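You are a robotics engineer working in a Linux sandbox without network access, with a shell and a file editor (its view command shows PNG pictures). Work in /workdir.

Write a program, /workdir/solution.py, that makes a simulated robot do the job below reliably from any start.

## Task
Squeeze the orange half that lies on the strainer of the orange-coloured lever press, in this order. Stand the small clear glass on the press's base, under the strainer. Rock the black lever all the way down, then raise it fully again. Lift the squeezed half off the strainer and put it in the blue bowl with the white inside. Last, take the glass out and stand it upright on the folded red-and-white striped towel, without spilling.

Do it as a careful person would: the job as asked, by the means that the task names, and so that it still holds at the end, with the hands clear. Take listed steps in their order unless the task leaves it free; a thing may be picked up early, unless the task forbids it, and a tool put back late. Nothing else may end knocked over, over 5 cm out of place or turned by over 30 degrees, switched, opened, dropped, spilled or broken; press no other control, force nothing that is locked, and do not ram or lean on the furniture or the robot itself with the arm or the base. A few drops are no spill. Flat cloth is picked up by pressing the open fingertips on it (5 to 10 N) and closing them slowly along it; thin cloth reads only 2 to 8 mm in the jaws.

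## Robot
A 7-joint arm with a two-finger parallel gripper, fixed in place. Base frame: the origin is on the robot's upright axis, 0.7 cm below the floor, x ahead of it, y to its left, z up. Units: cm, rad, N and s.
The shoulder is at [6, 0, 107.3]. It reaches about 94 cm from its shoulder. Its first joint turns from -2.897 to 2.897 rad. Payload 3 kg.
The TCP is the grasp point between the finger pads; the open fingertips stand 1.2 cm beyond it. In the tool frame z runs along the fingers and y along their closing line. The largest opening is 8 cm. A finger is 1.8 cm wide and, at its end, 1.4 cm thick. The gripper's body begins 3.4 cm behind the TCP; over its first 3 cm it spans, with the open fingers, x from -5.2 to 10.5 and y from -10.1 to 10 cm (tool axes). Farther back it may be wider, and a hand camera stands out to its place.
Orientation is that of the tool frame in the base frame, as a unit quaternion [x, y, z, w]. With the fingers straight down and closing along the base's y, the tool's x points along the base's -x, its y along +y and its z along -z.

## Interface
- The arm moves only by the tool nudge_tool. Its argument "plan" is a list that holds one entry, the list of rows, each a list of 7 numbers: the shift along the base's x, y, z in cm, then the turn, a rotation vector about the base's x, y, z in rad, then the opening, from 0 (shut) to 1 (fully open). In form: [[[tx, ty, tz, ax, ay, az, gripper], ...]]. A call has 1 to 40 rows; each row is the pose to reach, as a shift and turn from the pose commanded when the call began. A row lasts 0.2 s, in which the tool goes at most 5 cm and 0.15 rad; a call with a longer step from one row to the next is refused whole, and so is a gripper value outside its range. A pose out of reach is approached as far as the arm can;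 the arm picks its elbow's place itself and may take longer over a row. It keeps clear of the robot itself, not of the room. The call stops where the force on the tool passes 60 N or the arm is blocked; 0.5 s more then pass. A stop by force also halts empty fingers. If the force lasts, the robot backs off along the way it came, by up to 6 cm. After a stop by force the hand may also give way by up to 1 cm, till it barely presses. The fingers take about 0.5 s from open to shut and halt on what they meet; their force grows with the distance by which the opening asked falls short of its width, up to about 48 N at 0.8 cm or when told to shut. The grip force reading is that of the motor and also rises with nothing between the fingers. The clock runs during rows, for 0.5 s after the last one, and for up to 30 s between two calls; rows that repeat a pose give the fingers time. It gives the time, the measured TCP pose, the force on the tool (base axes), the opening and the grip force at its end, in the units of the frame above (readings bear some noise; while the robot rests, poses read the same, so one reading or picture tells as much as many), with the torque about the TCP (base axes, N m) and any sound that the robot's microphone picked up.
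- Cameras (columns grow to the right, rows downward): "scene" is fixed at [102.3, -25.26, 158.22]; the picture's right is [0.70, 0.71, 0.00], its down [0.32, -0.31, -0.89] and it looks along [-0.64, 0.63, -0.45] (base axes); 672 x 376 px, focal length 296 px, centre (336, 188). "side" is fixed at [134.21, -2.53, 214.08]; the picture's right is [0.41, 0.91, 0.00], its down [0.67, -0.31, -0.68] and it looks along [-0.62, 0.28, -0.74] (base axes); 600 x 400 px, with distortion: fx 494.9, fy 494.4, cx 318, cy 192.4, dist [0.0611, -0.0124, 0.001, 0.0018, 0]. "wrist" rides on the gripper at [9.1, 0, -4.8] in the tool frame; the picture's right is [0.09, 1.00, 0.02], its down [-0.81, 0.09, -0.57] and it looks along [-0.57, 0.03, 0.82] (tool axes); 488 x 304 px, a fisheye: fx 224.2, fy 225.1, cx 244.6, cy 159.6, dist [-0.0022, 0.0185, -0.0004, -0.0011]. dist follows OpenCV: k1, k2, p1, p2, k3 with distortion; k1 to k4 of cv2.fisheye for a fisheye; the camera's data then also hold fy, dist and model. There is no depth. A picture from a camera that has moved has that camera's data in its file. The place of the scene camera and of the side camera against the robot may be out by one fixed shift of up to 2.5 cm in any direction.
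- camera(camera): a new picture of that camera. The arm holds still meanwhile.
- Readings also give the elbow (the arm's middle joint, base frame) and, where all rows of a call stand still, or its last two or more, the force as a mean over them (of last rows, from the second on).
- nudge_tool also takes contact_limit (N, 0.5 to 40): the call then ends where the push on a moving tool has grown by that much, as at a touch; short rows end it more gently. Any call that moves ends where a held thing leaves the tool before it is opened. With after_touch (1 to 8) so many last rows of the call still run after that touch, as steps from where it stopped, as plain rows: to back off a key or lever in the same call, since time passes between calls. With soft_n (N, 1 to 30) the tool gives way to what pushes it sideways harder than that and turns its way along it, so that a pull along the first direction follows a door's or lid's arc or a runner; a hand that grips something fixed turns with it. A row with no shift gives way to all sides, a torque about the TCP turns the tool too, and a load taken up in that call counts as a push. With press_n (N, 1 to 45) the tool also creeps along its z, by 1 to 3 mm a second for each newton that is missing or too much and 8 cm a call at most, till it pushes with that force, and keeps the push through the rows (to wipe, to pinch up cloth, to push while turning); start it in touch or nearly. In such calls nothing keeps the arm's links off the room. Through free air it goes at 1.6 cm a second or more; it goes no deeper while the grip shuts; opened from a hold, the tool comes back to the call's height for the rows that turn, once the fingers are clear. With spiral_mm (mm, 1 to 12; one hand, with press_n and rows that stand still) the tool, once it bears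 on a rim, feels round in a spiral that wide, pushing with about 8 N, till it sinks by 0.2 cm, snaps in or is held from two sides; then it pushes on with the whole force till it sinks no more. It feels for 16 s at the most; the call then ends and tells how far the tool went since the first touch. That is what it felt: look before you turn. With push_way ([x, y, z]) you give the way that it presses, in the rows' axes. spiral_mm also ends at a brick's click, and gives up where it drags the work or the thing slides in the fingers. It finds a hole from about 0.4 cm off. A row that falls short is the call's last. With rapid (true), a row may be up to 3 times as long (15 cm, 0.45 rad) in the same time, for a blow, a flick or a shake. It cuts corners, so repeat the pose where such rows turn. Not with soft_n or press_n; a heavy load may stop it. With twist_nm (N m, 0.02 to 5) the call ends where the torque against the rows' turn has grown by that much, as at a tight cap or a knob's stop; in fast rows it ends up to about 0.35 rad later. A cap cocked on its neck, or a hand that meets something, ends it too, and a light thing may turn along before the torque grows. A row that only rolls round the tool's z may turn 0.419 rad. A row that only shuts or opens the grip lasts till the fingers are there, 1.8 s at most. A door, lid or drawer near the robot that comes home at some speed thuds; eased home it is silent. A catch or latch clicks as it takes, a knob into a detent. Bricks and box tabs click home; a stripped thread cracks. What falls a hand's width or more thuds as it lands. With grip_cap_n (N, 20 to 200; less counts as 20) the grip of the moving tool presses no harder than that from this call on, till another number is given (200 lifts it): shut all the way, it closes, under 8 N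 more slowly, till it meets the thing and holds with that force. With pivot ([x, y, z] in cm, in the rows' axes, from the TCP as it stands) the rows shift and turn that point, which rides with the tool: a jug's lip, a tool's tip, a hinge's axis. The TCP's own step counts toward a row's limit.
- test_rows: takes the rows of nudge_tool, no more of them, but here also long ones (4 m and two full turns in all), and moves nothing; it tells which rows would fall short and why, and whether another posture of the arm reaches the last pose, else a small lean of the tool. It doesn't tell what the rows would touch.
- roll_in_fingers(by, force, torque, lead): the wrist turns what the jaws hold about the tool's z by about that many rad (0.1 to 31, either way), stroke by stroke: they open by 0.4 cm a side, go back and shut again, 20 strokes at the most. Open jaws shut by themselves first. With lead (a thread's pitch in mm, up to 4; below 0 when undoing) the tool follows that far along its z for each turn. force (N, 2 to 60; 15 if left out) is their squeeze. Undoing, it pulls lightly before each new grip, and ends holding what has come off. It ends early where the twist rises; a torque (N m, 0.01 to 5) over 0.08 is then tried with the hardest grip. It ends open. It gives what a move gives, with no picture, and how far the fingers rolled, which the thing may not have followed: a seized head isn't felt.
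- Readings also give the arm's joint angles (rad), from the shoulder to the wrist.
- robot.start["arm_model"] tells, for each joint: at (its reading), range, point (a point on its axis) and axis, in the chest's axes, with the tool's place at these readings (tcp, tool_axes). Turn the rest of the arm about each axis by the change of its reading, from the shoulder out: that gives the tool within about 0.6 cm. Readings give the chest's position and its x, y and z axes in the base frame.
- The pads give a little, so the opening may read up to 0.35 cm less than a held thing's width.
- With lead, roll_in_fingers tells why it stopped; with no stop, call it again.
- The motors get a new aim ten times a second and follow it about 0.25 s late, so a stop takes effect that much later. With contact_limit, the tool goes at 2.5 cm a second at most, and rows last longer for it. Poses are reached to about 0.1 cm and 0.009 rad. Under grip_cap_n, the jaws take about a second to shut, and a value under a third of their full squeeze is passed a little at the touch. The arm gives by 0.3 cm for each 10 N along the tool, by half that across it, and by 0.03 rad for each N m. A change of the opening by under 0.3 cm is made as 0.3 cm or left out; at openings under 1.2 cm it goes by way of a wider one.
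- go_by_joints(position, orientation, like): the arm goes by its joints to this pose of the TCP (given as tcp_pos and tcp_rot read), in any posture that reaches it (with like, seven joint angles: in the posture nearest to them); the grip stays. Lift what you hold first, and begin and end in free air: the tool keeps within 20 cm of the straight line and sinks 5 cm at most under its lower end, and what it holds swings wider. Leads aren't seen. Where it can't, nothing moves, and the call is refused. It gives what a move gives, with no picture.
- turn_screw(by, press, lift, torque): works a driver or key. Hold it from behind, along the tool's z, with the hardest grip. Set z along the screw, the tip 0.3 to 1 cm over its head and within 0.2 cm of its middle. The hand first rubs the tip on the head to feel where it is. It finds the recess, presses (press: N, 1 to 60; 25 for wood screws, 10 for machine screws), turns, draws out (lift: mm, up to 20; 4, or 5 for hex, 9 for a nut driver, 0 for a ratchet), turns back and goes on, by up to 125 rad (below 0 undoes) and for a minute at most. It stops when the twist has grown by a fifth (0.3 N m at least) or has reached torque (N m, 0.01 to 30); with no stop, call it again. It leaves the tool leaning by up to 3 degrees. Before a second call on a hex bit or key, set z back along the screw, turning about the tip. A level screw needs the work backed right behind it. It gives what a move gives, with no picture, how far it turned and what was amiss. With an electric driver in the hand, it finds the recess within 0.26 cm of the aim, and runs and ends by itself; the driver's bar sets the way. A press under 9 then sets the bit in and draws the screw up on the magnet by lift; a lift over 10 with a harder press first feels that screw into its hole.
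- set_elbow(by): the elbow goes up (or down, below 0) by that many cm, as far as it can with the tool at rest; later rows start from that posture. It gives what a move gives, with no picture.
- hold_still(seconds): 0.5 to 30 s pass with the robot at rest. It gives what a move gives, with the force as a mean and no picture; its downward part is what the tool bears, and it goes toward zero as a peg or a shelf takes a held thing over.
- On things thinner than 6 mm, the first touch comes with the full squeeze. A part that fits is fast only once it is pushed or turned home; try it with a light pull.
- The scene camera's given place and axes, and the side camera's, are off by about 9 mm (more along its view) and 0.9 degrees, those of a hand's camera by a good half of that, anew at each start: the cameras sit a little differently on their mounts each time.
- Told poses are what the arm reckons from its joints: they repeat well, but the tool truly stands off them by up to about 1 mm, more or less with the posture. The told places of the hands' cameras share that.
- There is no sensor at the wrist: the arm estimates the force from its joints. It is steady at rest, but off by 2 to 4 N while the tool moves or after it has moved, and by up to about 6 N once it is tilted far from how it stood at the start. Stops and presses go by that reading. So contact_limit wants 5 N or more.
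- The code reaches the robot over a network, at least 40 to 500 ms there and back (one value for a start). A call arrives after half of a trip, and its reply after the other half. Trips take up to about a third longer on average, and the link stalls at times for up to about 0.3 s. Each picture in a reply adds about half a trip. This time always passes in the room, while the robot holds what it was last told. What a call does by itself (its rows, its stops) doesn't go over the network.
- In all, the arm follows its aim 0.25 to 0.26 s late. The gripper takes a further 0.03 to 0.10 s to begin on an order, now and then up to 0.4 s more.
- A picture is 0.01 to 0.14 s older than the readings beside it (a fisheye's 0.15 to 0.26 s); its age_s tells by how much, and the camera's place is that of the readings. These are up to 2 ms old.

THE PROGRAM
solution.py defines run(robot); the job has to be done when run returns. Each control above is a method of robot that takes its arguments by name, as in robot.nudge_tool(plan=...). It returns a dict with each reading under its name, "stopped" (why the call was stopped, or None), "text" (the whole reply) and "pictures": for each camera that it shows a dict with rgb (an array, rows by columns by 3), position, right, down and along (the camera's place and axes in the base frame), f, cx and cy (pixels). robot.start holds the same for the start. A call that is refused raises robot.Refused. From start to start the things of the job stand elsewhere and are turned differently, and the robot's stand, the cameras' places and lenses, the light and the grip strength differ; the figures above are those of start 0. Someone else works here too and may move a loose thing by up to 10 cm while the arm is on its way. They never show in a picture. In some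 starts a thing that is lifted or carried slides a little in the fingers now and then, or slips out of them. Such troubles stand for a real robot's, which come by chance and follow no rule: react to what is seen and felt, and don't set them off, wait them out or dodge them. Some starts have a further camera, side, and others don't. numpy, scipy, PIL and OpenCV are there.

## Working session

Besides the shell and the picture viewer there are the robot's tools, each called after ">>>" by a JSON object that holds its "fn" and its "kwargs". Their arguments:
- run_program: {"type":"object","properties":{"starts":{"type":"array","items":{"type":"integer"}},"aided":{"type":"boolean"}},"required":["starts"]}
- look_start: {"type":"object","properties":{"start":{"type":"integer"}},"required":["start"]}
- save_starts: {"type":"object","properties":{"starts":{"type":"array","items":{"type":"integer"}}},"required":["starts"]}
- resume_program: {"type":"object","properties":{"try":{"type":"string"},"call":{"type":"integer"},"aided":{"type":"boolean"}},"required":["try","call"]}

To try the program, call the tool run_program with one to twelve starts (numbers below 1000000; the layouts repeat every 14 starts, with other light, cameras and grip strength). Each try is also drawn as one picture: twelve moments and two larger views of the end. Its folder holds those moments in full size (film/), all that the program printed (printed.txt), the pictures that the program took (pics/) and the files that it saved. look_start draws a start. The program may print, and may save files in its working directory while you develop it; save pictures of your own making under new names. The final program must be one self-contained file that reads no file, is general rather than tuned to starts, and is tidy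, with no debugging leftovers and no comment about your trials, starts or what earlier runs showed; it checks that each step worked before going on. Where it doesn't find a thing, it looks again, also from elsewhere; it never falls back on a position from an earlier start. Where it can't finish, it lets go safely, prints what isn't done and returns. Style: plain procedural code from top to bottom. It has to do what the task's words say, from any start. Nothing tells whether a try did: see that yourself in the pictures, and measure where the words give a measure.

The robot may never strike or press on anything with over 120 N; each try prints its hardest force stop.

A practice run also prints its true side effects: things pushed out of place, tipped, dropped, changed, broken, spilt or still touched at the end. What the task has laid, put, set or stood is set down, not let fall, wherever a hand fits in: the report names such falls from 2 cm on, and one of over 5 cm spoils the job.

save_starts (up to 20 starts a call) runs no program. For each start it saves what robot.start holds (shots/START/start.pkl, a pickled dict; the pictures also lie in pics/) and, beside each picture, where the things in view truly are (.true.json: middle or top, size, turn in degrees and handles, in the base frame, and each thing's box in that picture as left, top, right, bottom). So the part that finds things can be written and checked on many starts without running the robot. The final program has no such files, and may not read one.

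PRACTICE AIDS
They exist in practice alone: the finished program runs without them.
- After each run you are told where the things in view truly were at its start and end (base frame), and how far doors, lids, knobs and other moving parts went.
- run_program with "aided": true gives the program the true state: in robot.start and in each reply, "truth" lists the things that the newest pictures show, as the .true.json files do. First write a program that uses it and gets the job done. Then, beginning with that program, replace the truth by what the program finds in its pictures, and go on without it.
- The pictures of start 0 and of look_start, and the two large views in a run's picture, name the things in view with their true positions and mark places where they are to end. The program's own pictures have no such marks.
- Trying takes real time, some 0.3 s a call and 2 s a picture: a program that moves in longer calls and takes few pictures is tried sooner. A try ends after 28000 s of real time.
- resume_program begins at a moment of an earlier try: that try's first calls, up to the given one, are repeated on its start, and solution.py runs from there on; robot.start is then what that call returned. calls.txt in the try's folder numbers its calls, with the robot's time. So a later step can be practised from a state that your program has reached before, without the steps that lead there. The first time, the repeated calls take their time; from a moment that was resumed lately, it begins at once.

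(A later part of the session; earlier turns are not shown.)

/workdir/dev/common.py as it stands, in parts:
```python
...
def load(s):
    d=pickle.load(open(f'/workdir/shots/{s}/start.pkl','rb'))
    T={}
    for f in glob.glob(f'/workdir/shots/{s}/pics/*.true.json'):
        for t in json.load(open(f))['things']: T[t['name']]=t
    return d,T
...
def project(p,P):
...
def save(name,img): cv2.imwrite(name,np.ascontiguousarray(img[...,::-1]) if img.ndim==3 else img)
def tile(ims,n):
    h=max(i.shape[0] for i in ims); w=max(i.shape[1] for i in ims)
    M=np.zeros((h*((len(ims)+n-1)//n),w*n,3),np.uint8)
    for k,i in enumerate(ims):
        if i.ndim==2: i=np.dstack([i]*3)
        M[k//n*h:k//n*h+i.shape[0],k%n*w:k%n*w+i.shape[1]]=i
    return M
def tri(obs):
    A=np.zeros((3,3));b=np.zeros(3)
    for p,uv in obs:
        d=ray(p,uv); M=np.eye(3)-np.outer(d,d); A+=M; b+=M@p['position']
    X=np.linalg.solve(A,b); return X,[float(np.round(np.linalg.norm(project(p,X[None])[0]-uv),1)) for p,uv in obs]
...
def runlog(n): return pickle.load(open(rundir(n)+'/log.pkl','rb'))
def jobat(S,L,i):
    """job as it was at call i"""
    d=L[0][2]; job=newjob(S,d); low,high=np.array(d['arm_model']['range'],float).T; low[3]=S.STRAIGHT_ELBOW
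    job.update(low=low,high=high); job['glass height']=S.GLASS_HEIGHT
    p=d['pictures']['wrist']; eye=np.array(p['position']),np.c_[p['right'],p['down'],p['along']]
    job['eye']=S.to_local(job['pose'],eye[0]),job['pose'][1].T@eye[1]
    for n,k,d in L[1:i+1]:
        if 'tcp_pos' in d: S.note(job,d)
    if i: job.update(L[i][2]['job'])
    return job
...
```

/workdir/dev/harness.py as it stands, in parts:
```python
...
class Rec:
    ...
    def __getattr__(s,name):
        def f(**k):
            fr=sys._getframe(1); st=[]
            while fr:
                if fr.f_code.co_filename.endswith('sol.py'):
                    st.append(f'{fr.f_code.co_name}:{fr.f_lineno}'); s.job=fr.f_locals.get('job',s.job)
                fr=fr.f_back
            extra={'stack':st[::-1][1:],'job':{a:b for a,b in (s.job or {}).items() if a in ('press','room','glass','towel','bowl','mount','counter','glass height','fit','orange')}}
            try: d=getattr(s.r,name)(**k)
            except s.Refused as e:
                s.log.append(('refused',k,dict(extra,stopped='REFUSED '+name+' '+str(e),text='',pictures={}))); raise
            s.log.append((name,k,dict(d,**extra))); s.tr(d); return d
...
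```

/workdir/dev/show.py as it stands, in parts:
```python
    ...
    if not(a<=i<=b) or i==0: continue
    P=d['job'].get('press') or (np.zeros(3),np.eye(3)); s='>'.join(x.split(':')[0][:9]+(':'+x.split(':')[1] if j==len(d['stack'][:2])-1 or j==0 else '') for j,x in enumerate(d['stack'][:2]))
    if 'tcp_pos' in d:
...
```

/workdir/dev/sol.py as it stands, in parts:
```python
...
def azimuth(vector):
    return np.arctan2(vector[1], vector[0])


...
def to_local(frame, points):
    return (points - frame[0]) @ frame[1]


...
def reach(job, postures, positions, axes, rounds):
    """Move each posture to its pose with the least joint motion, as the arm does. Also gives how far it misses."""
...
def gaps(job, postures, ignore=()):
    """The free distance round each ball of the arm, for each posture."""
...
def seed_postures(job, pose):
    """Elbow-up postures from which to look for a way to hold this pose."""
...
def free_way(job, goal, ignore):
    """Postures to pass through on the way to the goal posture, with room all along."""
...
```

>>> {"fn": "run_program", "kwargs": {"starts": [1,2,3,4,6,7,8,9,10,11,12,13], "aided": true}}

```text
start 1: the program ran to its end; ended at 265 s after 128 calls; force stops 0; side effects: none; picture: runs/010_start1/film.png
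truly, at the start (base frame, cm): juice glass middle [77.2, 28.9, 95.4], turned 160.0 degrees; citrus press stand top [75.8, 13.5, 93.0], turned -95.0 degrees; citrus press lever middle [76.9, 13.4, 123.8], turned to -62.0 degrees (shut -62.0, open 0.0); orange half middle [76.1, 13.5, 108.0], turned -5.0 degrees; cereal bowl middle [84.1, -8.0, 94.0], turned 4.0 degrees; folded tea towel middle [77.8, 45.4, 91.9], turned 175.0 degrees
truly, at the end (base frame, cm): juice glass middle [77.8, 45.6, 97.0], turned -180.0 degrees; citrus press stand top [75.8, 13.5, 93.0], turned -95.0 degrees; citrus press lever middle [76.9, 13.4, 123.8], turned to -62.0 degrees (shut -62.0, open 0.0); orange half middle [84.2, -8.0, 93.4], turned -4.0 degrees; cereal bowl middle [84.1, -7.9, 94.0], turned 4.0 degrees; folded tea towel middle [77.8, 45.4, 91.9], turned 175.0 degrees; citrus press middle [70.1, 14.0, 102.4], turned -95.0 degrees; dishwasher cycle button middle [45.4, 43.9, 80.7], slid to -0.0 (shut 0.0, open 0.3); dishwasher start button middle [45.7, 31.9, 80.7], slid to -0.0 (shut 0.0, open 0.3); outlet reset button middle [107.9, 56.3, 113.2], slid to -0.0 (shut 0.0, open 0.2); outlet test button middle [107.8, 58.0, 113.2], slid to -0.0 (shut 0.0, open 0.2)
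truly, parts that move: citrus press lever turns from -62 (shut) to 0 (open) degrees: -62 at the start, -62 to 0 on the way, -62 at the end; dishwasher start button slides from 0 (shut) to 3 (open) mm: -0 at the start, -0 to -0 on the way, -0 at the end; flatware drawer slides from 0 (shut) to 440 (open) mm: 0 at the start, 0 to 0 on the way, 0 at the end; dishwasher cycle button slides from 0 (shut) to 3 (open) mm: -0 at the start, -0 to -0 on the way, -0 at the end; outlet reset button slides from 0 (shut) to 2 (open) mm: -0 at the start, -0 to -0 on the way, -0 at the end; outlet test button slides from 0 (shut) to 2 (open) mm: -0 at the start, -0 to -0 on the way, -0 at the end
Done.
cpu 11

start 2: the program ran to its end; ended at 227 s after 130 calls; force stops 0; side effects: none; picture: runs/010_start2/film.png
truly, at the start (base frame, cm): juice glass middle [61.0, -30.8, 94.7], turned -61.0 degrees; citrus press stand top [35.9, -63.3, 92.4], turned -145.0 degrees; citrus press lever middle [36.5, -64.3, 123.2], turned to -62.0 degrees (shut -62.0, open 0.0); orange half middle [36.0, -63.6, 107.4], turned -55.0 degrees; cereal bowl middle [16.7, -72.0, 93.4], turned -26.0 degrees; folded tea towel middle [70.3, -42.5, 91.3], turned -70.0 degrees
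truly, at the end (base frame, cm): juice glass middle [70.3, -42.5, 96.3], turned -51.0 degrees; citrus press stand top [35.9, -63.3, 92.4], turned -145.0 degrees; citrus press lever middle [36.5, -64.3, 123.2], turned to -62.0 degrees (shut -62.0, open 0.0); orange half middle [16.7, -72.0, 92.8], turned -83.0 degrees; cereal bowl middle [16.6, -71.8, 93.4], turned -25.0 degrees; folded tea towel middle [70.3, -42.5, 91.3], turned -70.0 degrees; outlet reset button middle [93.1, -43.5, 112.7], slid to -0.0 (shut 0.0, open 0.2); outlet test button middle [94.2, -42.2, 112.7], slid to -0.0 (shut 0.0, open 0.2)
truly, parts that move: citrus press lever turns from -62 (shut) to 0 (open) degrees: -62 at the start, -62 to -0 on the way, -62 at the end; flatware drawer slides from 0 (shut) to 440 (open) mm: 29.9 at the start, 29.9 to 29.9 on the way, 29.9 at the end; dishwasher start button slides from 0 (shut) to 3 (open) mm: -0 at the start, -0 to -0 on the way, -0 at the end; dishwasher cycle button slides from 0 (shut) to 3 (open) mm: -0 at the start, -0 to -0 on the way, -0 at the end; outlet reset button slides from 0 (shut) to 2 (open) mm: -0 at the start, -0 to -0 on the way, -0 at the end; outlet test button slides from 0 (shut) to 2 (open) mm: -0 at the start, -0 to -0 on the way, -0 at the end
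Done.
cpu 11

start 3: the program ran to its end; ended at 224 s after 127 calls; force stops 0; side effects: none; picture: runs/010_start3/film.png
truly, at the start (base frame, cm): juice glass middle [34.8, 31.0, 94.8], turned -20.0 degrees; citrus press stand top [60.2, 40.2, 92.5], turned -27.0 degrees; citrus press lever middle [60.7, 41.3, 123.2], turned to -62.0 degrees (shut -62.0, open 0.0); orange half middle [60.3, 40.5, 107.4], turned 63.0 degrees; cereal bowl middle [72.2, 21.0, 93.5], turned 19.0 degrees; folded tea towel middle [26.5, 62.8, 91.3], turned 14.0 degrees
truly, at the end (base frame, cm): juice glass middle [26.5, 62.8, 96.4], turned 46.0 degrees; citrus press stand top [60.2, 40.2, 92.5], turned -27.0 degrees; citrus press lever middle [60.7, 41.3, 123.2], turned to -62.0 degrees (shut -62.0, open 0.0); orange half middle [72.4, 20.9, 92.8], turned -24.0 degrees; cereal bowl middle [72.2, 21.0, 93.5], turned 19.0 degrees; folded tea towel middle [26.5, 62.8, 91.3], turned 14.0 degrees
truly, parts that move: citrus press lever turns from -62 (shut) to 0 (open) degrees: -62 at the start, -62 to 0 on the way, -62 at the end; flatware drawer slides from 0 (shut) to 440 (open) mm: 0 at the start, 0 to 0 on the way, 0 at the end
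Done.
cpu 12

start 4: the program ran to its end; ended at 174 s after 98 calls; force stops 0; side effects: none; picture: runs/010_start4/film.png
truly, at the start (base frame, cm): juice glass middle [65.7, -23.4, 94.9], turned -36.0 degrees; citrus press stand top [61.3, -59.8, 92.6], turned -129.0 degrees; citrus press lever middle [62.2, -60.5, 123.4], turned to -62.0 degrees (shut -62.0, open 0.0); orange half middle [61.5, -60.0, 107.6], turned -39.0 degrees; cereal bowl middle [33.6, -85.1, 93.6], turned -104.0 degrees; folded tea towel middle [88.0, -34.4, 91.5], turned 132.0 degrees
truly, at the end (base frame, cm): juice glass middle [61.3, -59.8, 96.9], turned -39.0 degrees; citrus press stand top [61.3, -59.8, 92.6], turned -129.0 degrees; citrus press lever middle [62.2, -60.5, 123.4], turned to -62.0 degrees (shut -62.0, open 0.0); orange half middle [33.7, -85.3, 93.0], turned -94.0 degrees; cereal bowl middle [33.6, -85.1, 93.6], turned -104.0 degrees; folded tea towel middle [88.0, -34.4, 91.5], turned 132.0 degrees; citrus press middle [56.9, -56.2, 102.1], turned -129.0 degrees; flatware drawer middle [40.8, -57.0, 73.4], slid to 0.0 (shut 0.0, open 44.0)
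truly, parts that move: citrus press lever turns from -62 (shut) to 0 (open) degrees: -62 at the start, -62 to 0 on the way, -62 at the end; flatware drawer slides from 0 (shut) to 440 (open) mm: 0 at the start, 0 to 0 on the way, 0 at the end
Stopped: I can't reach the glass. Not done: standing the glass on the towel.
cpu 20

start 6: the program ran to its end; ended at 248 s after 132 calls; force stops 0; side effects: none; picture: runs/010_start6/film.png
truly, at the start (base frame, cm): juice glass middle [30.8, 23.4, 96.0], turned -166.0 degrees; citrus press stand top [61.4, 30.0, 93.8], turned -31.0 degrees; citrus press lever middle [62.0, 31.0, 124.5], turned to -62.0 degrees (shut -62.0, open 0.0); orange half middle [61.6, 30.3, 108.7], turned 59.0 degrees; cereal bowl middle [80.4, 14.7, 94.8], turned -50.0 degrees; folded tea towel middle [44.5, 58.1, 92.6], turned -179.0 degrees
truly, at the end (base frame, cm): juice glass middle [44.5, 58.2, 97.7], turned -83.0 degrees; citrus press stand top [61.4, 30.0, 93.8], turned -31.0 degrees; citrus press lever middle [62.0, 31.0, 124.5], turned to -62.0 degrees (shut -62.0, open 0.0); orange half middle [80.6, 14.8, 94.1], turned 31.0 degrees; cereal bowl middle [80.4, 14.7, 94.8], turned -50.0 degrees; folded tea towel middle [44.5, 58.1, 92.6], turned -179.0 degrees; outlet reset button middle [48.1, 84.1, 114.0], slid to -0.0 (shut 0.0, open 0.2); outlet test button middle [46.7, 85.2, 114.0], slid to -0.0 (shut 0.0, open 0.2); citrus press middle [58.5, 25.1, 103.2], turned -31.0 degrees; dishwasher start button middle [26.6, 20.9, 81.4], slid to -0.0 (shut 0.0, open 0.3)
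truly, parts that move: citrus press lever turns from -62 (shut) to 0 (open) degrees: -62 at the start, -62 to 0 on the way, -62 at the end; dishwasher start button slides from 0 (shut) to 3 (open) mm: -0 at the start, -0 to -0 on the way, -0 at the end; flatware drawer slides from 0 (shut) to 440 (open) mm: 0 at the start, 0 to 0 on the way, 0 at the end; outlet reset button slides from 0 (shut) to 2 (open) mm: -0 at the start, -0 to -0 on the way, -0 at the end; outlet test button slides from 0 (shut) to 2 (open) mm: -0 at the start, -0 to -0 on the way, -0 at the end
Done.
cpu 12

start 7: the program ran to its end; ended at 255 s after 156 calls; force stops 0; side effects: none; picture: runs/010_start7/film.png
truly, at the start (base frame, cm): juice glass middle [46.8, 9.5, 94.7], turned 1.0 degrees; citrus press stand top [75.4, -9.2, 92.5], turned -76.0 degrees; citrus press lever middle [76.5, -8.9, 123.3], turned to -62.0 degrees (shut -62.0, open 0.0); orange half middle [75.7, -9.1, 107.5], turned 14.0 degrees; cereal bowl middle [59.4, -33.9, 93.5], turned 101.0 degrees; folded tea towel middle [77.7, 23.1, 91.4], turned 31.0 degrees
truly, at the end (base frame, cm): juice glass middle [77.7, 23.1, 96.4], turned 58.0 degrees; citrus press stand top [75.4, -9.2, 92.5], turned -76.0 degrees; citrus press lever middle [76.5, -8.9, 123.3], turned to -62.0 degrees (shut -62.0, open 0.0); orange half middle [59.4, -34.1, 92.9], turned -72.0 degrees; cereal bowl middle [59.4, -33.9, 93.5], turned 101.0 degrees; folded tea towel middle [77.7, 23.1, 91.4], turned 31.0 degrees; citrus press middle [69.9, -10.5, 101.9], turned -76.0 degrees
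truly, parts that move: citrus press lever turns from -62 (shut) to 0 (open) degrees: -62 at the start, -62 to 0 on the way, -62 at the end; flatware drawer slides from 0 (shut) to 440 (open) mm: 0 at the start, 0 to 0 on the way, 0 at the end
Done.
cpu 13

start 8: the program ran to its end; ended at 135 s after 80 calls; force stops 0; side effects: none; picture: runs/010_start8/film.png
truly, at the start (base frame, cm): juice glass middle [7.6, 61.1, 96.2], turned 8.0 degrees; citrus press stand top [23.8, 45.2, 93.5], turned -34.0 degrees; citrus press lever middle [24.4, 46.2, 124.3], turned to -62.0 degrees (shut -62.0, open 0.0); orange half middle [23.9, 45.5, 108.5], turned 56.0 degrees; cereal bowl middle [42.6, 35.9, 94.5], turned 118.0 degrees; folded tea towel middle [-0.5, 80.7, 92.4], turned 150.0 degrees
truly, at the end (base frame, cm): juice glass middle [23.9, 45.2, 98.2], turned 7.0 degrees; citrus press stand top [23.8, 45.2, 93.5], turned -34.0 degrees; citrus press lever middle [24.4, 46.2, 124.3], turned to -62.0 degrees (shut -62.0, open 0.0); orange half middle [23.9, 45.5, 108.5], turned 56.0 degrees; cereal bowl middle [42.6, 35.9, 94.5], turned 118.0 degrees; folded tea towel middle [-0.5, 80.7, 92.4], turned 150.0 degrees; citrus press middle [20.6, 40.5, 103.0], turned -34.0 degrees; flatware drawer middle [32.7, 37.0, 74.3], slid to 0.0 (shut 0.0, open 44.0)
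truly, parts that move: citrus press lever turns from -62 (shut) to 0 (open) degrees: -62 at the start, -62 to -62 on the way, -62 at the end; flatware drawer slides from 0 (shut) to 440 (open) mm: 0 at the start, 0 to 0 on the way, 0 at the end
Stopped: I can't reach the lever. Not done: rocking the lever, putting the orange half in the bowl, standing the glass on the towel.
cpu 26

start 9: the program ran to its end; ended at 238 s after 132 calls; force stops 0; side effects: none; picture: runs/010_start9/film.png
truly, at the start (base frame, cm): juice glass middle [34.0, 13.5, 95.1], turned 123.0 degrees; citrus press stand top [62.7, -15.4, 92.7], turned -93.0 degrees; citrus press lever middle [63.9, -15.5, 123.4], turned to -62.0 degrees (shut -62.0, open 0.0); orange half middle [63.0, -15.5, 107.6], turned -3.0 degrees; cereal bowl middle [59.3, -36.3, 93.7], turned -16.0 degrees; folded tea towel middle [71.6, 29.2, 91.5], turned -100.0 degrees
truly, at the end (base frame, cm): juice glass middle [71.6, 29.1, 96.8], turned 180.0 degrees; citrus press stand top [62.7, -15.4, 92.7], turned -93.0 degrees; citrus press lever middle [63.9, -15.5, 123.4], turned to -62.0 degrees (shut -62.0, open 0.0); orange half middle [59.4, -36.5, 93.0], turned -56.0 degrees; cereal bowl middle [59.3, -36.4, 93.7], turned -17.0 degrees; folded tea towel middle [71.6, 29.2, 91.5], turned -100.0 degrees; outlet reset button middle [88.0, 57.9, 112.9], slid to -0.0 (shut 0.0, open 0.2); outlet test button middle [87.8, 59.6, 112.9], slid to -0.0 (shut 0.0, open 0.2); dishwasher start button middle [27.8, 29.1, 80.3], slid to -0.0 (shut 0.0, open 0.3)
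truly, parts that move: citrus press lever turns from -62 (shut) to 0 (open) degrees: -62 at the start, -62 to 0 on the way, -62 at the end; flatware drawer slides from 0 (shut) to 440 (open) mm: 0 at the start, 0 to 0 on the way, 0 at the end; dishwasher start button slides from 0 (shut) to 3 (open) mm: -0 at the start, -0 to -0 on the way, -0 at the end; dishwasher cycle button slides from 0 (shut) to 3 (open) mm: -0 at the start, -0 to -0 on the way, -0 at the end; outlet reset button slides from 0 (shut) to 2 (open) mm: -0 at the start, -0 to -0 on the way, -0 at the end; outlet test button slides from 0 (shut) to 2 (open) mm: -0 at the start, -0 to -0 on the way, -0 at the end
Done.
cpu 13

start 10: the program ran to its end; ended at 226 s after 129 calls; force stops 0; side effects: none; picture: runs/010_start10/film.png
truly, at the start (base frame, cm): juice glass middle [64.7, -13.4, 96.2], turned -47.0 degrees; citrus press stand top [46.7, -45.4, 93.8], turned -156.0 degrees; citrus press lever middle [47.1, -46.5, 124.5], turned to -62.0 degrees (shut -62.0, open 0.0); orange half middle [46.8, -45.7, 108.8], turned -66.0 degrees; cereal bowl middle [23.8, -57.7, 94.8], turned 125.0 degrees; folded tea towel middle [81.8, -21.1, 92.7], turned -117.0 degrees
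truly, at the end (base frame, cm): juice glass middle [81.8, -21.1, 97.9], turned -17.0 degrees; citrus press stand top [46.7, -45.4, 93.8], turned -156.0 degrees; citrus press lever middle [47.1, -46.5, 124.5], turned to -62.0 degrees (shut -62.0, open 0.0); orange half middle [23.8, -57.8, 94.2], turned -73.0 degrees; cereal bowl middle [23.7, -57.6, 94.8], turned 125.0 degrees; folded tea towel middle [81.8, -21.1, 92.7], turned -117.0 degrees; citrus press middle [44.4, -40.2, 103.2], turned -156.0 degrees
truly, parts that move: citrus press lever turns from -62 (shut) to 0 (open) degrees: -62 at the start, -62 to 0 on the way, -62 at the end; flatware drawer slides from 0 (shut) to 440 (open) mm: 70.4 at the start, 70.4 to 70.4 on the way, 70.4 at the end; outlet reset button slides from 0 (shut) to 2 (open) mm: -0 at the start, -0 to -0 on the way, -0 at the end; outlet test button slides from 0 (shut) to 2 (open) mm: -0 at the start, -0 to -0 on the way, -0 at the end
Done.
cpu 12

start 11: the program ran to its end; ended at 238 s after 130 calls; force stops 0; side effects: none; picture: runs/010_start11/film.png
truly, at the start (base frame, cm): juice glass middle [47.3, 49.3, 96.2], turned 136.0 degrees; citrus press stand top [56.0, 9.5, 93.4], turned -84.0 degrees; citrus press lever middle [57.1, 9.7, 124.1], turned to -62.0 degrees (shut -62.0, open 0.0); orange half middle [56.3, 9.6, 108.4], turned 6.0 degrees; cereal bowl middle [45.6, -18.0, 94.4], turned 111.0 degrees; folded tea towel middle [76.2, 30.3, 92.3], turned 0.0 degrees
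truly, at the end (base frame, cm): juice glass middle [76.2, 30.4, 97.9], turned 116.0 degrees; citrus press stand top [56.0, 9.5, 93.4], turned -84.0 degrees; citrus press lever middle [57.1, 9.7, 124.1], turned to -62.0 degrees (shut -62.0, open 0.0); orange half middle [45.7, -18.2, 93.8], turned -25.0 degrees; cereal bowl middle [45.6, -18.0, 94.4], turned 111.0 degrees; folded tea towel middle [76.2, 30.3, 92.3], turned 0.0 degrees; citrus press middle [50.3, 8.9, 102.8], turned -84.0 degrees; outlet reset button middle [84.8, 71.0, 113.6], slid to -0.0 (shut 0.0, open 0.2); outlet test button middle [84.7, 72.7, 113.6], slid to -0.0 (shut 0.0, open 0.2)
truly, parts that move: citrus press lever turns from -62 (shut) to 0 (open) degrees: -62 at the start, -62 to 0 on the way, -62 at the end; flatware drawer slides from 0 (shut) to 440 (open) mm: 0 at the start, 0 to 0 on the way, 0 at the end; outlet reset button slides from 0 (shut) to 2 (open) mm: -0 at the start, -0 to -0 on the way, -0 at the end; outlet test button slides from 0 (shut) to 2 (open) mm: -0 at the start, -0 to -0 on the way, -0 at the end
Done.
cpu 16

start 12: the program ran to its end; ended at 54 s after 30 calls; force stops 0; side effects: none; picture: runs/010_start12/film.png
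truly, at the start (base frame, cm): juice glass middle [-1.0, 45.0, 95.3], turned -75.0 degrees; citrus press stand top [27.1, 55.6, 92.7], turned 7.0 degrees; citrus press lever middle [27.0, 56.7, 123.5], turned to -62.0 degrees (shut -62.0, open 0.0); orange half middle [27.1, 55.9, 107.7], turned 97.0 degrees; cereal bowl middle [48.6, 56.2, 93.7], turned -84.0 degrees; folded tea towel middle [7.8, 73.3, 91.6], turned -153.0 degrees
truly, at the end (base frame, cm): juice glass middle [-1.0, 45.0, 95.3], turned -75.0 degrees; citrus press stand top [27.1, 55.6, 92.7], turned 7.0 degrees; citrus press lever middle [27.0, 56.7, 123.5], turned to -62.0 degrees (shut -62.0, open 0.0); orange half middle [27.1, 55.9, 107.7], turned 97.0 degrees; cereal bowl middle [48.6, 56.2, 93.7], turned -84.0 degrees; folded tea towel middle [7.8, 73.3, 91.6], turned -153.0 degrees; citrus press middle [27.8, 49.9, 102.2], turned 7.0 degrees; dishwasher start button middle [-6.1, 28.1, 80.4], slid to -0.0 (shut 0.0, open 0.3); dishwasher cycle button middle [-18.1, 29.0, 80.4], slid to -0.0 (shut 0.0, open 0.3)
truly, parts that move: citrus press lever turns from -62 (shut) to 0 (open) degrees: -62 at the start, -62 to -62 on the way, -62 at the end; dishwasher start button slides from 0 (shut) to 3 (open) mm: -0 at the start, -0 to -0 on the way, -0 at the end; flatware drawer slides from 0 (shut) to 440 (open) mm: 0 at the start, 0 to 0 on the way, 0 at the end; dishwasher cycle button slides from 0 (shut) to 3 (open) mm: -0 at the start, -0 to -0 on the way, -0 at the end
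Stopped: I can't reach the glass. Not done: standing the glass under the strainer, rocking the lever, putting the orange half in the bowl, standing the glass on the towel.
cpu 14

start 13: the program ran to its end; ended at 251 s after 137 calls; force stops 0; side effects: none; picture: runs/010_start13/film.png
truly, at the start (base frame, cm): juice glass middle [24.3, 37.7, 95.3], turned 159.0 degrees; citrus press stand top [60.2, 28.5, 92.8], turned -52.0 degrees; citrus press lever middle [61.1, 29.2, 123.6], turned to -62.0 degrees (shut -62.0, open 0.0); orange half middle [60.4, 28.6, 107.8], turned 38.0 degrees; cereal bowl middle [88.9, 11.6, 93.8], turned 48.0 degrees; folded tea towel middle [40.9, 52.1, 91.7], turned -113.0 degrees
truly, at the end (base frame, cm): juice glass middle [40.9, 52.1, 97.0], turned -131.0 degrees; citrus press stand top [60.2, 28.4, 92.8], turned -52.0 degrees; citrus press lever middle [61.1, 29.2, 123.6], turned to -62.0 degrees (shut -62.0, open 0.0); orange half middle [89.1, 11.6, 93.2], turned 25.0 degrees; cereal bowl middle [88.9, 11.6, 93.8], turned 48.0 degrees; folded tea towel middle [40.9, 52.1, 91.7], turned -113.0 degrees; outlet reset button middle [42.9, 85.1, 113.1], slid to -0.0 (shut 0.0, open 0.2); outlet test button middle [41.6, 86.1, 113.1], slid to -0.0 (shut 0.0, open 0.2); dishwasher cycle button middle [12.0, 29.4, 80.5], slid to -0.0 (shut 0.0, open 0.3); citrus press middle [55.7, 24.9, 102.3], turned -52.0 degrees; dishwasher start button middle [21.4, 21.9, 80.5], slid to -0.0 (shut 0.0, open 0.3)
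truly, parts that move: citrus press lever turns from -62 (shut) to 0 (open) degrees: -62 at the start, -62 to 0 on the way, -62 at the end; flatware drawer slides from 0 (shut) to 440 (open) mm: 56.6 at the start, 56.6 to 56.6 on the way, 56.6 at the end; dishwasher start button slides from 0 (shut) to 3 (open) mm: -0 at the start, -0 to -0 on the way, -0 at the end; dishwasher cycle button slides from 0 (shut) to 3 (open) mm: -0 at the start, -0 to -0 on the way, -0 at the end; outlet test button slides from 0 (shut) to 2 (open) mm: -0 at the start, -0 to -0 on the way, -0 at the end; outlet reset button slides from 0 (shut) to 2 (open) mm: -0 at the start, -0 to -0 on the way, -0 at the end; disposal switch turns from -7 (shut) to 7 (open) degrees: -7 at the start, -7 to -7 on the way, -7 at the end
Done.
cpu 14
```

```bash
cd /workdir/dev; for s in 1 2 3 4 6 7 8 9 10 11 12 13; do echo == $s; python3 show.py 10.$s | grep -v "TOUCH" | grep -E "row|REFUSED|heard" | cut -c1-220; done; python3 show.py 10.7 | grep -E "stand_gla" | grep -E " cam " | cut -c1-90 | sed -n 1,40p
```

```text
== 1
63 <genexpr>:917>rock_leve:799 nu p [  0.1 -17.3  20.6] yp 0 66 F [ 4  8 13] o 2.58  heard: thud
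== 2
63 <genexpr>:917>rock_leve:799 nu p [ -0.  -17.3  20.6] yp -1 67 F [-1  4  6] o 2.58  heard: thud
== 3
61 <genexpr>:917>rock_leve:799 nu p [ -0.1 -17.4  20.4] yp -1 67 F [4 1 4] o 2.57  heard: thud
== 4
63 <genexpr>:917>rock_leve:799 nu p [ -0.1 -17.5  20.6] yp 0 66 F [-4 -2 18] o 2.58  heard: thud
== 6
65 <genexpr>:917>rock_leve:799 nu p [  0.1 -17.4  20.5] yp 0 66 F [ 3  5 13] o 2.58  heard: thud
== 7
64 <genexpr>:917>rock_leve:799 nu p [ -0.1 -17.5  20.6] yp -1 66 F [-5  0 11] o 2.58  heard: thud
== 8
== 9
63 <genexpr>:917>rock_leve:799 nu p [  0.  -17.4  20.4] yp -12 88 F [3 3 5] o 2.56  heard: thud
== 10
64 <genexpr>:917>rock_leve:799 nu p [  0.  -17.4  20.1] yp 0 67 F [0 0 7] o 2.56  heard: thud
== 11
64 <genexpr>:917>rock_leve:799 nu p [ -0.  -17.4  20.5] yp 13 88 F [ 4 -4 14] o 2.55  heard: thud
== 12
2 <genexpr>:917>survey:614 ref  REFUSED go_by_joints it found no way there; nothing moved
== 13
70 <genexpr>:917>rock_leve:799 nu p [ -0.1 -17.5  20.6] yp -1 74 F [-6  0 14] o 2.57  heard: thud
29 <genexpr>:917>stand_gla:726 cam wrist  juice [-24.9 -23.4   2.2]t0 orange[-0.   0.3 15.
31 <genexpr>:917>stand_gla:726 cam wrist  juice [-24.9 -23.4   2.2]t0 orange[-0.   0.3 15.
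33 <genexpr>:917>stand_gla:726 cam wrist  juice [-24.9 -23.4   2.2]t0 orange[-0.   0.3 15.
35 <genexpr>:917>stand_gla:726 cam wrist  juice [-24.9 -23.4   2.2]t0 orange[-0.   0.3 15.
37 <genexpr>:917>stand_gla:726 cam wrist  juice [-24.9 -23.4   2.2]t0 orange[-0.   0.3 15.
40 <genexpr>:917>stand_gla:733 cam wrist  juice [-24.9 -23.4   5.4]t0 orange[-0.   0.3 15.
42 <genexpr>:917>stand_gla:733 cam wrist  juice [-9.2 -7.8  5.4]t1 orange[-0.   0.3 15. ]t
48 <genexpr>:917>stand_gla:738 cam wrist  juice [0.  0.  4.2]t0 orange[-0.   0.3 15. ]t0
50 <genexpr>:917>stand_gla:738 cam wrist  juice [0.  0.  4.2]t0 orange[-0.   0.3 15. ]t0
104 <genexpr>:917>stand_gla:742 cam wrist  juice [0.  0.  4.2]t0 orange[ 20.4 -21.4   0.4]
106 <genexpr>:917>stand_gla:742 cam wrist  juice [0.  0.  4.2]t0 orange[ 20.4 -21.4   0.4]
108 <genexpr>:917>stand_gla:742 cam wrist  juice [ 2.  -7.9  4.2]t0 orange[ 20.4 -21.4   0
113 <genexpr>:917>stand_gla:742 cam wrist  juice [ 2.1 -7.8  4.2]t0 orange[ 20.4 -21.4   0
117 <genexpr>:917>stand_gla:742 cam wrist  juice [ 2.1 -7.8  4.2]t0 orange[ 20.4 -21.4   0
122 <genexpr>:917>stand_gla:742 cam wrist  juice [ 2.1 -7.8  4.2]t0 orange[ 20.4 -21.4   0
128 <genexpr>:917>stand_gla:742 cam wrist  juice [ 2.1 -7.8  4.2]t0 orange[ 20.4 -21.4   0
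131 <genexpr>:917>stand_gla:742 cam wrist  juice [ 2.1 -7.8  4.2]t0 orange[ 20.4 -21.4   0
133 <genexpr>:917>stand_gla:742 cam wrist  juice [ 2.1 -7.8  4.2]t0 orange[ 20.4 -21.4   0
135 <genexpr>:917>stand_gla:742 cam wrist  juice [ 2.1 -7.8  4.2]t0 orange[ 20.4 -21.4   0
137 <genexpr>:917>stand_gla:742 cam wrist  juice [ 2.1 -7.8  4.2]t0 orange[ 20.4 -21.4   0
141 <genexpr>:917>stand_gla:751 cam wrist  juice [ -7.9 -14.7   4.8]t0 orange[ 20.4 -21.4 
143 <genexpr>:917>stand_gla:751 cam wrist  juice [-36.6  -2.    5.5]t1 orange[ 20.4 -21.4 
145 <genexpr>:917>stand_gla:751 cam wrist  juice [-30.9   9.8   4.9]t0 orange[ 20.4 -21.4 
150 <genexpr>:917>stand_gla:755 cam wrist  juice [-30.9   9.8   3.9]t0 orange[ 20.4 -21.4 
152 <genexpr>:917>stand_gla:755 cam wrist  juice [-30.9   9.8   3.9]t0 orange[ 20.4 -21.4 
```

```bash
cd /workdir/dev; python3 - <<'EOF'
s=open('harness.py').read()
s=s.replace("if fr.f_code.co_filename.endswith('sol.py'):","if fr.f_code.co_filename.endswith('sol.py') and fr.f_code.co_name!='<genexpr>':")
open('harness.py','w').write(s)
s=open('show.py').read()
s=s.replace("    P=d['job']","    d['stack']=[x for x in d['stack'] if x[0]!='<']\n    P=d['job']")
open('show.py','w').write(s)
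EOF
cat > why.py <<'EOF'
from common import *
import sol as S
from scipy.spatial.transform import Rotation
import collections
NAMES="counter drawers wall half_wall ledge cabinet door_ajar trunk mast mast_head base column strainer plunger lever bowl towel glass".split()
def blame(job,q,ignore):
    names=[n.replace('_',' ') for n in NAMES]; best=(99,)
    for n in names:
        if n in ignore or (n in('bowl','towel','glass') and n not in job): continue
        g=S.gaps(job,q[None],[m for m in names if m!=n])[0]; best=min(best,(round(float(g.min()),1),n,int(g.argmin())))
    return best
def why(job,options,ignore,from_here=False,top=5):
    if from_here: options=[(p,[job['pose']]+ps) for p,ps in options]
    starts=[(k,seed) for k,(_,ps) in enumerate(options) for seed in ([job['posture']] if from_here else S.seed_postures(job,ps[0]))]
    which=np.array([k for k,_ in starts]); P=np.array([[p[0] for p in ps] for _,ps in options])[which]; A=np.array([[p[1] for p in ps] for _,ps in options])[which]
    q,miss=S.reach(job,np.array([s for _,s in starts]),P[:,0],A[:,0],30); Q=[q];M=[miss];T=[0]
    for leg in range(1,P.shape[1]):
        sh=P[:,leg]-P[:,leg-1]; tw=Rotation.from_matrix(A[:,leg]@A[:,leg-1].transpose(0,2,1)).as_rotvec()
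        n=1+int(max(np.linalg.norm(sh,axis=1).max()/3,np.linalg.norm(tw,axis=1).max()/.2))
        for part in np.arange(1,n+1)/n:
            q,m=S.reach(job,q,P[:,leg-1]+part*sh,Rotation.from_rotvec(part*tw).as_matrix()@A[:,leg-1],3); Q.append(q);M.append(m);T.append(leg-1+part)
    Q=np.array(Q);M=np.array(M);G=np.array([S.gaps(job,q,ignore).min(1) for q in Q])
    bad=np.maximum(M*60,-G); w=bad.max(0)
    for k in np.argsort(w)[:top]:
        t=bad[:,k].argmax(); print('  opt',which[k],'at',round(T[t],2),'miss',M[t,k].round(3),blame(job,Q[t,k],ignore),Q[t,k],'way',S.free_way(job,Q[0,k],()) is not None, blame(job,Q[0,k],()))
    print('  now',job['posture'],blame(job,job['posture'],()))
EOF
cat > t13.py <<'EOF'
from why import *
def br(job,options,ignore=(),least_gap=-.3): why(job,options,ignore); return None
S.begin_route=br
R=pickle.load(open('rooms.pkl','rb'))
for r,f in (('10.4',S.stand_glass_on_towel),('10.8',S.rock_lever),('10.12',S.stand_glass_under_strainer)):
    L=runlog(r); job=jobat(S,L,len(L)-1); print(r,S.to_local(job['room'],job['press'][0]),np.degrees(S.azimuth(job['room'][1].T@job['press'][1][:,0])),R[int(r[3:])])
    try: f(job)
    except S.Failure as e: print(e)
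print(job['low'],job['high'])
EOF
python3 t13.py; python3 show.py 10.12 | cut -c1-100 | head -30
```

```text
10.4 [-51.28  37.46   2.  ] 7.499999999999995 [-55.03  39.24   8.64]
  opt 2 at 5.6 miss 0.0 (-0.1, 'trunk', 0) [-1.01  0.96  0.91  1.51 -2.62  0.81 -1.06] way False (4.7, 'trunk', 0)
  opt 0 at 5.6 miss 0.0 (-0.1, 'trunk', 0) [-1.01  0.96  0.91  1.51 -2.62  0.81 -1.06] way False (4.7, 'trunk', 0)
  opt 74 at 6.0 miss 0.0 (-0.1, 'trunk', 0) [-0.48  0.92  0.14  1.13 -2.32  0.46 -0.82] way False (1.3, 'trunk', 0)
  opt 72 at 6.0 miss 0.0 (-0.1, 'trunk', 0) [-0.48  0.92  0.14  1.13 -2.32  0.46 -0.82] way False (1.3, 'trunk', 0)
  opt 75 at 6.0 miss 0.0 (-0.1, 'trunk', 0) [-0.48  0.92  0.14  1.13 -2.32  0.46 -0.82] way False (1.3, 'trunk', 0)
  now [-1.11  1.2  -0.42  0.43  0.18  1.    0.39] (1.0, 'trunk', 0)
I can't reach the glass
10.8 [-50.54  22.84   2.  ] 6.000000000000002 [-51.77  23.45   4.73]
  opt 52 at 0.33 miss 0.0 (1.6, 'mast head', 6) [ 1.21 -0.49  0.04  1.81 -0.07  1.48  0.27] way False (1.2, 'mast head', 6)
  opt 45 at 0.33 miss 0.0 (3.4, 'mast head', 5) [ 1.21 -0.34  0.03  1.6  -0.04  1.71  0.25] way False (3.3, 'mast head', 5)
  opt 53 at 0.33 miss 0.0 (3.4, 'mast head', 5) [ 1.21 -0.34  0.03  1.6  -0.04  1.71  0.25] way False (3.3, 'mast head', 5)
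  opt 46 at 0.33 miss 0.0 (5.2, 'trunk', 0) [ 1.2  -0.17  0.01  1.38  0.    1.93  0.24] way False (5.0, 'lever', 32)
  opt 54 at 0.33 miss 0.0 (5.2, 'trunk', 0) [ 1.2  -0.17  0.01  1.38  0.    1.93  0.24] way False (5.0, 'lever', 32)
  now [ 1.04 -0.27  0.84  2.44 -1.16  1.48 -0.91] (-0.2, 'mast', 4)
I can't reach the lever
10.12 [-46.95  29.07   2.  ] 10.5 [-47.87  30.75   9.85]
  opt 54 at 0 miss 0.0 (-0.7, 'mast', 3) [ 1.61  0.53  0.9   1.75 -1.12  2.35 -0.58] way True (-0.7, 'mast', 3)
  opt 56 at 0 miss 0.0 (-0.7, 'mast', 3) [ 1.61  0.53  0.9   1.75 -1.12  2.35 -0.58] way True (-0.7, 'mast', 3)
  opt 59 at 0 miss 0.0 (-0.7, 'mast', 3) [ 1.61  0.53  0.9   1.75 -1.12  2.35 -0.58] way True (-0.7, 'mast', 3)
  opt 58 at 0 miss 0.0 (-0.7, 'mast', 3) [ 1.61  0.53  0.9   1.75 -1.12  2.35 -0.58] way True (-0.7, 'mast', 3)
  opt 57 at 4.36 miss 0.0 (-0.7, 'mast', 6) [ 1.29  0.38  0.91  2.2  -1.29  1.92 -0.55] way True (-0.7, 'mast', 3)
  now [ 1.6  -0.42 -0.    2.32  0.07  1.18 -0.78] (3.7, 'trunk', 0)
I can't reach the glass
[-2.86 -1.73 -2.86  0.47 -2.86 -0.58 -3.65] [2.86 1.73 2.86 3.04 2.86 3.12 2.08]
1 survey:614>look_at:574 go p [-17.3 -19.8  51.6] yp 175 61 F [-1  0  0] o 7.99 
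2 survey:614>look_at:574 ref  REFUSED go_by_joints it found no way there; nothing moved
3 survey:614>look_at:574 nu p [-13.4 -36.9  59. ] yp 137 57 F [-2 -1 -3] o 7.99 
4 survey:614>look_at:574 go p [ -8.8 -28.3  54.8] yp 138 63 F [-1 -2 -1] o 7.99 
5 survey:614>look_at:574 go p [ -4.4 -21.2  49.6] yp 145 70 F [-1 -1 -1] o 7.99 
6 survey:614>look_at:574 go p [ -0.5 -15.5  43.5] yp 160 76 F [-1  0  0] o 7.99 
7 survey:614>look_at:574 nu p [ -0.5 -15.5  43.5] yp 161 76 F [-1 -1  0] o 7.99 
8 survey:614>look_at:574 cam wrist  juice [-28.3  -7.2   1.8]t0 orange[ 1.1 -0.3 14.2]t0
9 survey:614>look_at:574 go p [ 13.3 -36.6  25. ] yp 139 67 F [-2 -1  0] o 7.99 
10 survey:614>look_at:574 go p [ -4.9 -14.   25. ] yp -70 76 F [ 1 -1 -2] o 7.99 
11 survey:614>look_at:574 nu p [ -4.9 -14.   25. ] yp -70 76 F [-1 -1 -1] o 7.99 
12 survey:614>look_at:574 cam wrist  juice [-28.7  -9.    1.8]t0 orange[ 0.1 -0.1 14.2]t0
13 survey:614>look_at:574 go p [-11.4 -13.4  12.6] yp -114 86 F [0 0 0] o 7.99 
14 survey:614>look_at:574 go p [ -5.  -13.2  18.1] yp -27 85 F [-2  0 -3] o 7.99 
15 survey:614>look_at:574 nu p [ -5.  -13.2  18.1] yp -28 85 F [-3  0 -3] o 7.99 
16 survey:614>look_at:574 cam wrist  juice [-28.7  -9.    1.8]t0 orange[ 0.1 -0.1 14.2]t0
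17 survey:614>look_at:574 go p [-21.4  -8.9  20.5] yp -70 90 F [ 0 -2  1] o 7.99 
18 survey:614>look_at:574 nu p [-21.4  -8.9  20.5] yp 21 90 F [ 0 -1  0] o 7.99 
19 survey:614>look_at:574 cam wrist  juice [-28.7  -9.    1.8]t0 orange[ 0.1 -0.1 14.2]t0
20 survey:614>look_at:574 go p [-13.4  -7.6  18.9] yp -60 79 F [-2  2  1] o 7.99 
21 survey:614>look_at:574 go p [-23.9 -11.3  16.7] yp 15 82 F [ 0 -1 -1] o 7.99 
22 survey:614>look_at:574 nu p [-23.9 -11.1  16.7] yp 17 82 F [ 0  0 -2] o 7.99 
23 survey:614>look_at:574 cam wrist  juice [-28.7  -9.    1.8]t0 orange[ 0.1 -0.1 14.2]t0
24 survey:614>look_at:574 go p [-22.8  -7.1  17.4] yp 16 81 F [-2 -3 -1] o 7.99 
25 survey:614>look_at:574 go p [-24.1 -10.6  21.3] yp 42 85 F [-2  1 -3] o 7.99 
26 survey:614>look_at:574 nu p [-24.1 -10.6  21.3] yp 41 85 F [-2  1 -2] o 7.99 
27 survey:614>look_at:574 cam wrist  juice [-28.7  -9.    1.8]t0 orange[ 0.1 -0.1 14.2]t0
28  ho p [-24.7  -9.   22.1] yp 38 85 F [-2  1 -2] o 7.99 
29  cam wrist  juice [-29.2  -7.2   2.6]t0 orange[ 0.   0.3 15. ]t0
30  cam scene  juice [-29.2  -7.2   2.6]t0 orange[ 0.   0.3 15. ]t0
```

```bash
cd /workdir/dev; cat > t14.py <<'EOF'
from common import *
ims=[]
for s in range(0,28):
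    d,T=load(s)
    for c in ('scene','side'):
        if c not in d['pictures']: continue
        p=d['pictures'][c]; P=np.array([[-17,20,z] for z in (80,100,120,140,150,160,170)],float); uv=project(p,P)
        h,w=p['rgb'].shape[:2]
        if not(20<uv[3,0]<w-20 and 0<uv[4,1]<h): continue
        x=int(np.clip(uv[3,0]-70,0,w-140)); y=int(np.clip(uv[6,1]-10,0,h-240))
        im=cv2.resize(p['rgb'][y:y+240,x:x+140],None,fx=2,fy=2,interpolation=cv2.INTER_CUBIC)
        for u,v in uv: cv2.circle(im,(int((u-x)*2),int((v-y)*2)),2,(255,0,0),-1)
        cv2.putText(im,f'{s}{c}',(5,20),0,.6,(255,255,0),2); ims.append(im)
save('z.png',tile(ims[:10],5)); print(len(ims))
EOF
python3 t14.py
```

```text
20
```

View /workdir/dev/z.png

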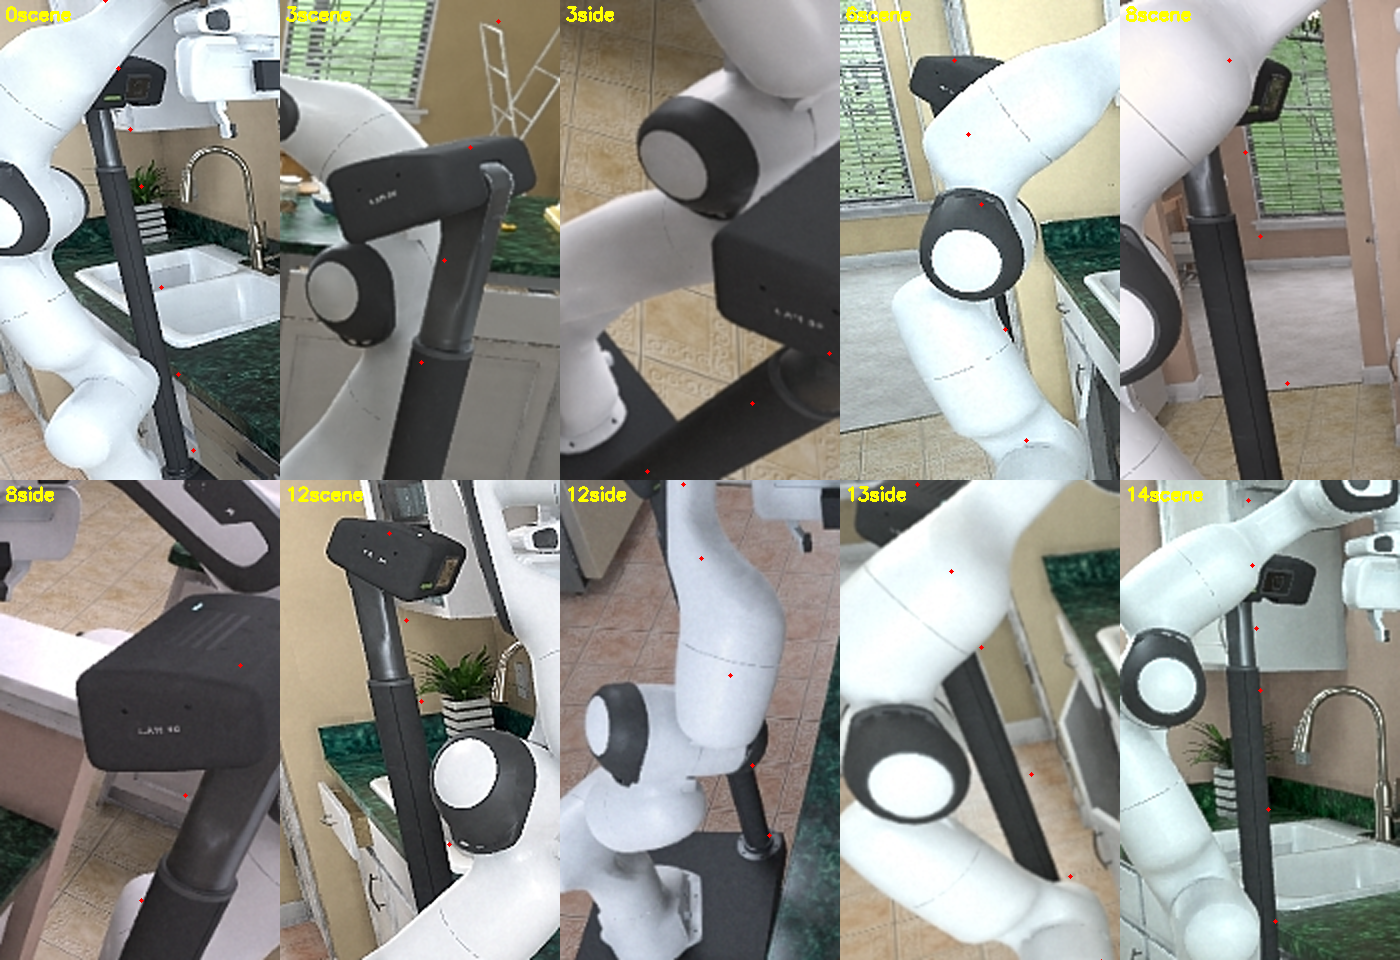

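```bash
cd /workdir/dev; cat > t14.py <<'EOF'
from common import *
def ob(s,c,u,v):
    p=load(s)[0]['pictures'][c]; P=np.array([[-17,20,z] for z in (80,100,120,140,150,160,170)],float); uv=project(p,P); h,w=p['rgb'].shape[:2]
    x=int(np.clip(uv[3,0]-70,0,w-140)); y=int(np.clip(uv[6,1]-10,0,h-240)); return p,np.array([x+u%280/2,y+v%480/2])
print(tri([ob(0,'scene',111,171),ob(3,'scene',443,348),ob(8,'scene',1213,219),ob(12,'scene',391,683),ob(14,'scene',1242,668),ob(8,'side',198,880)]))
print(tri([ob(0,'scene',130,82),ob(3,'scene',430,188),ob(12,'scene',396,558),ob(8,'side',190,685)]))
print(tri([ob(12,'scene',364,553),ob(3,'scene',385,200),ob(8,'side',168,722)]))
for s,c in((3,'scene'),(12,'scene'),(8,'side')): p=load(s)[0]['pictures'][c]; print(np.linalg.norm(np.array(p['position'])-[-19,18,141])/p['f']/2)
print(np.array([load(s)[0]['chest position'] for s in range(14)]).T)
EOF
python3 t14.py
```

```text
(array([-17.72,  16.57, 142.63]), [4.0, 11.1, 7.1, 1.9, 3.9, 3.3])
(array([-14.46,  20.41, 157.04]), [2.5, 6.2, 4.6, 4.6])
(array([-10.74,  18.19, 154.58]), [23.3, 12.8, 21.5])
0.10354942869302403
0.1491295330950059
0.08312382038751553
[[ -0.02  -0.    -0.     0.01   0.     0.    -0.01   0.    -0.    -0.    -0.01   0.    -0.02  -0.  ]
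 [ -0.02  -0.01   0.01  -0.01  -0.     0.    -0.01  -0.01   0.     0.01   0.01   0.01   0.02   0.01]
 [107.31 107.3  107.28 107.31 107.3  107.29 107.3  107.29 107.3  107.29 107.3  107.31 107.31 107.29]]
```

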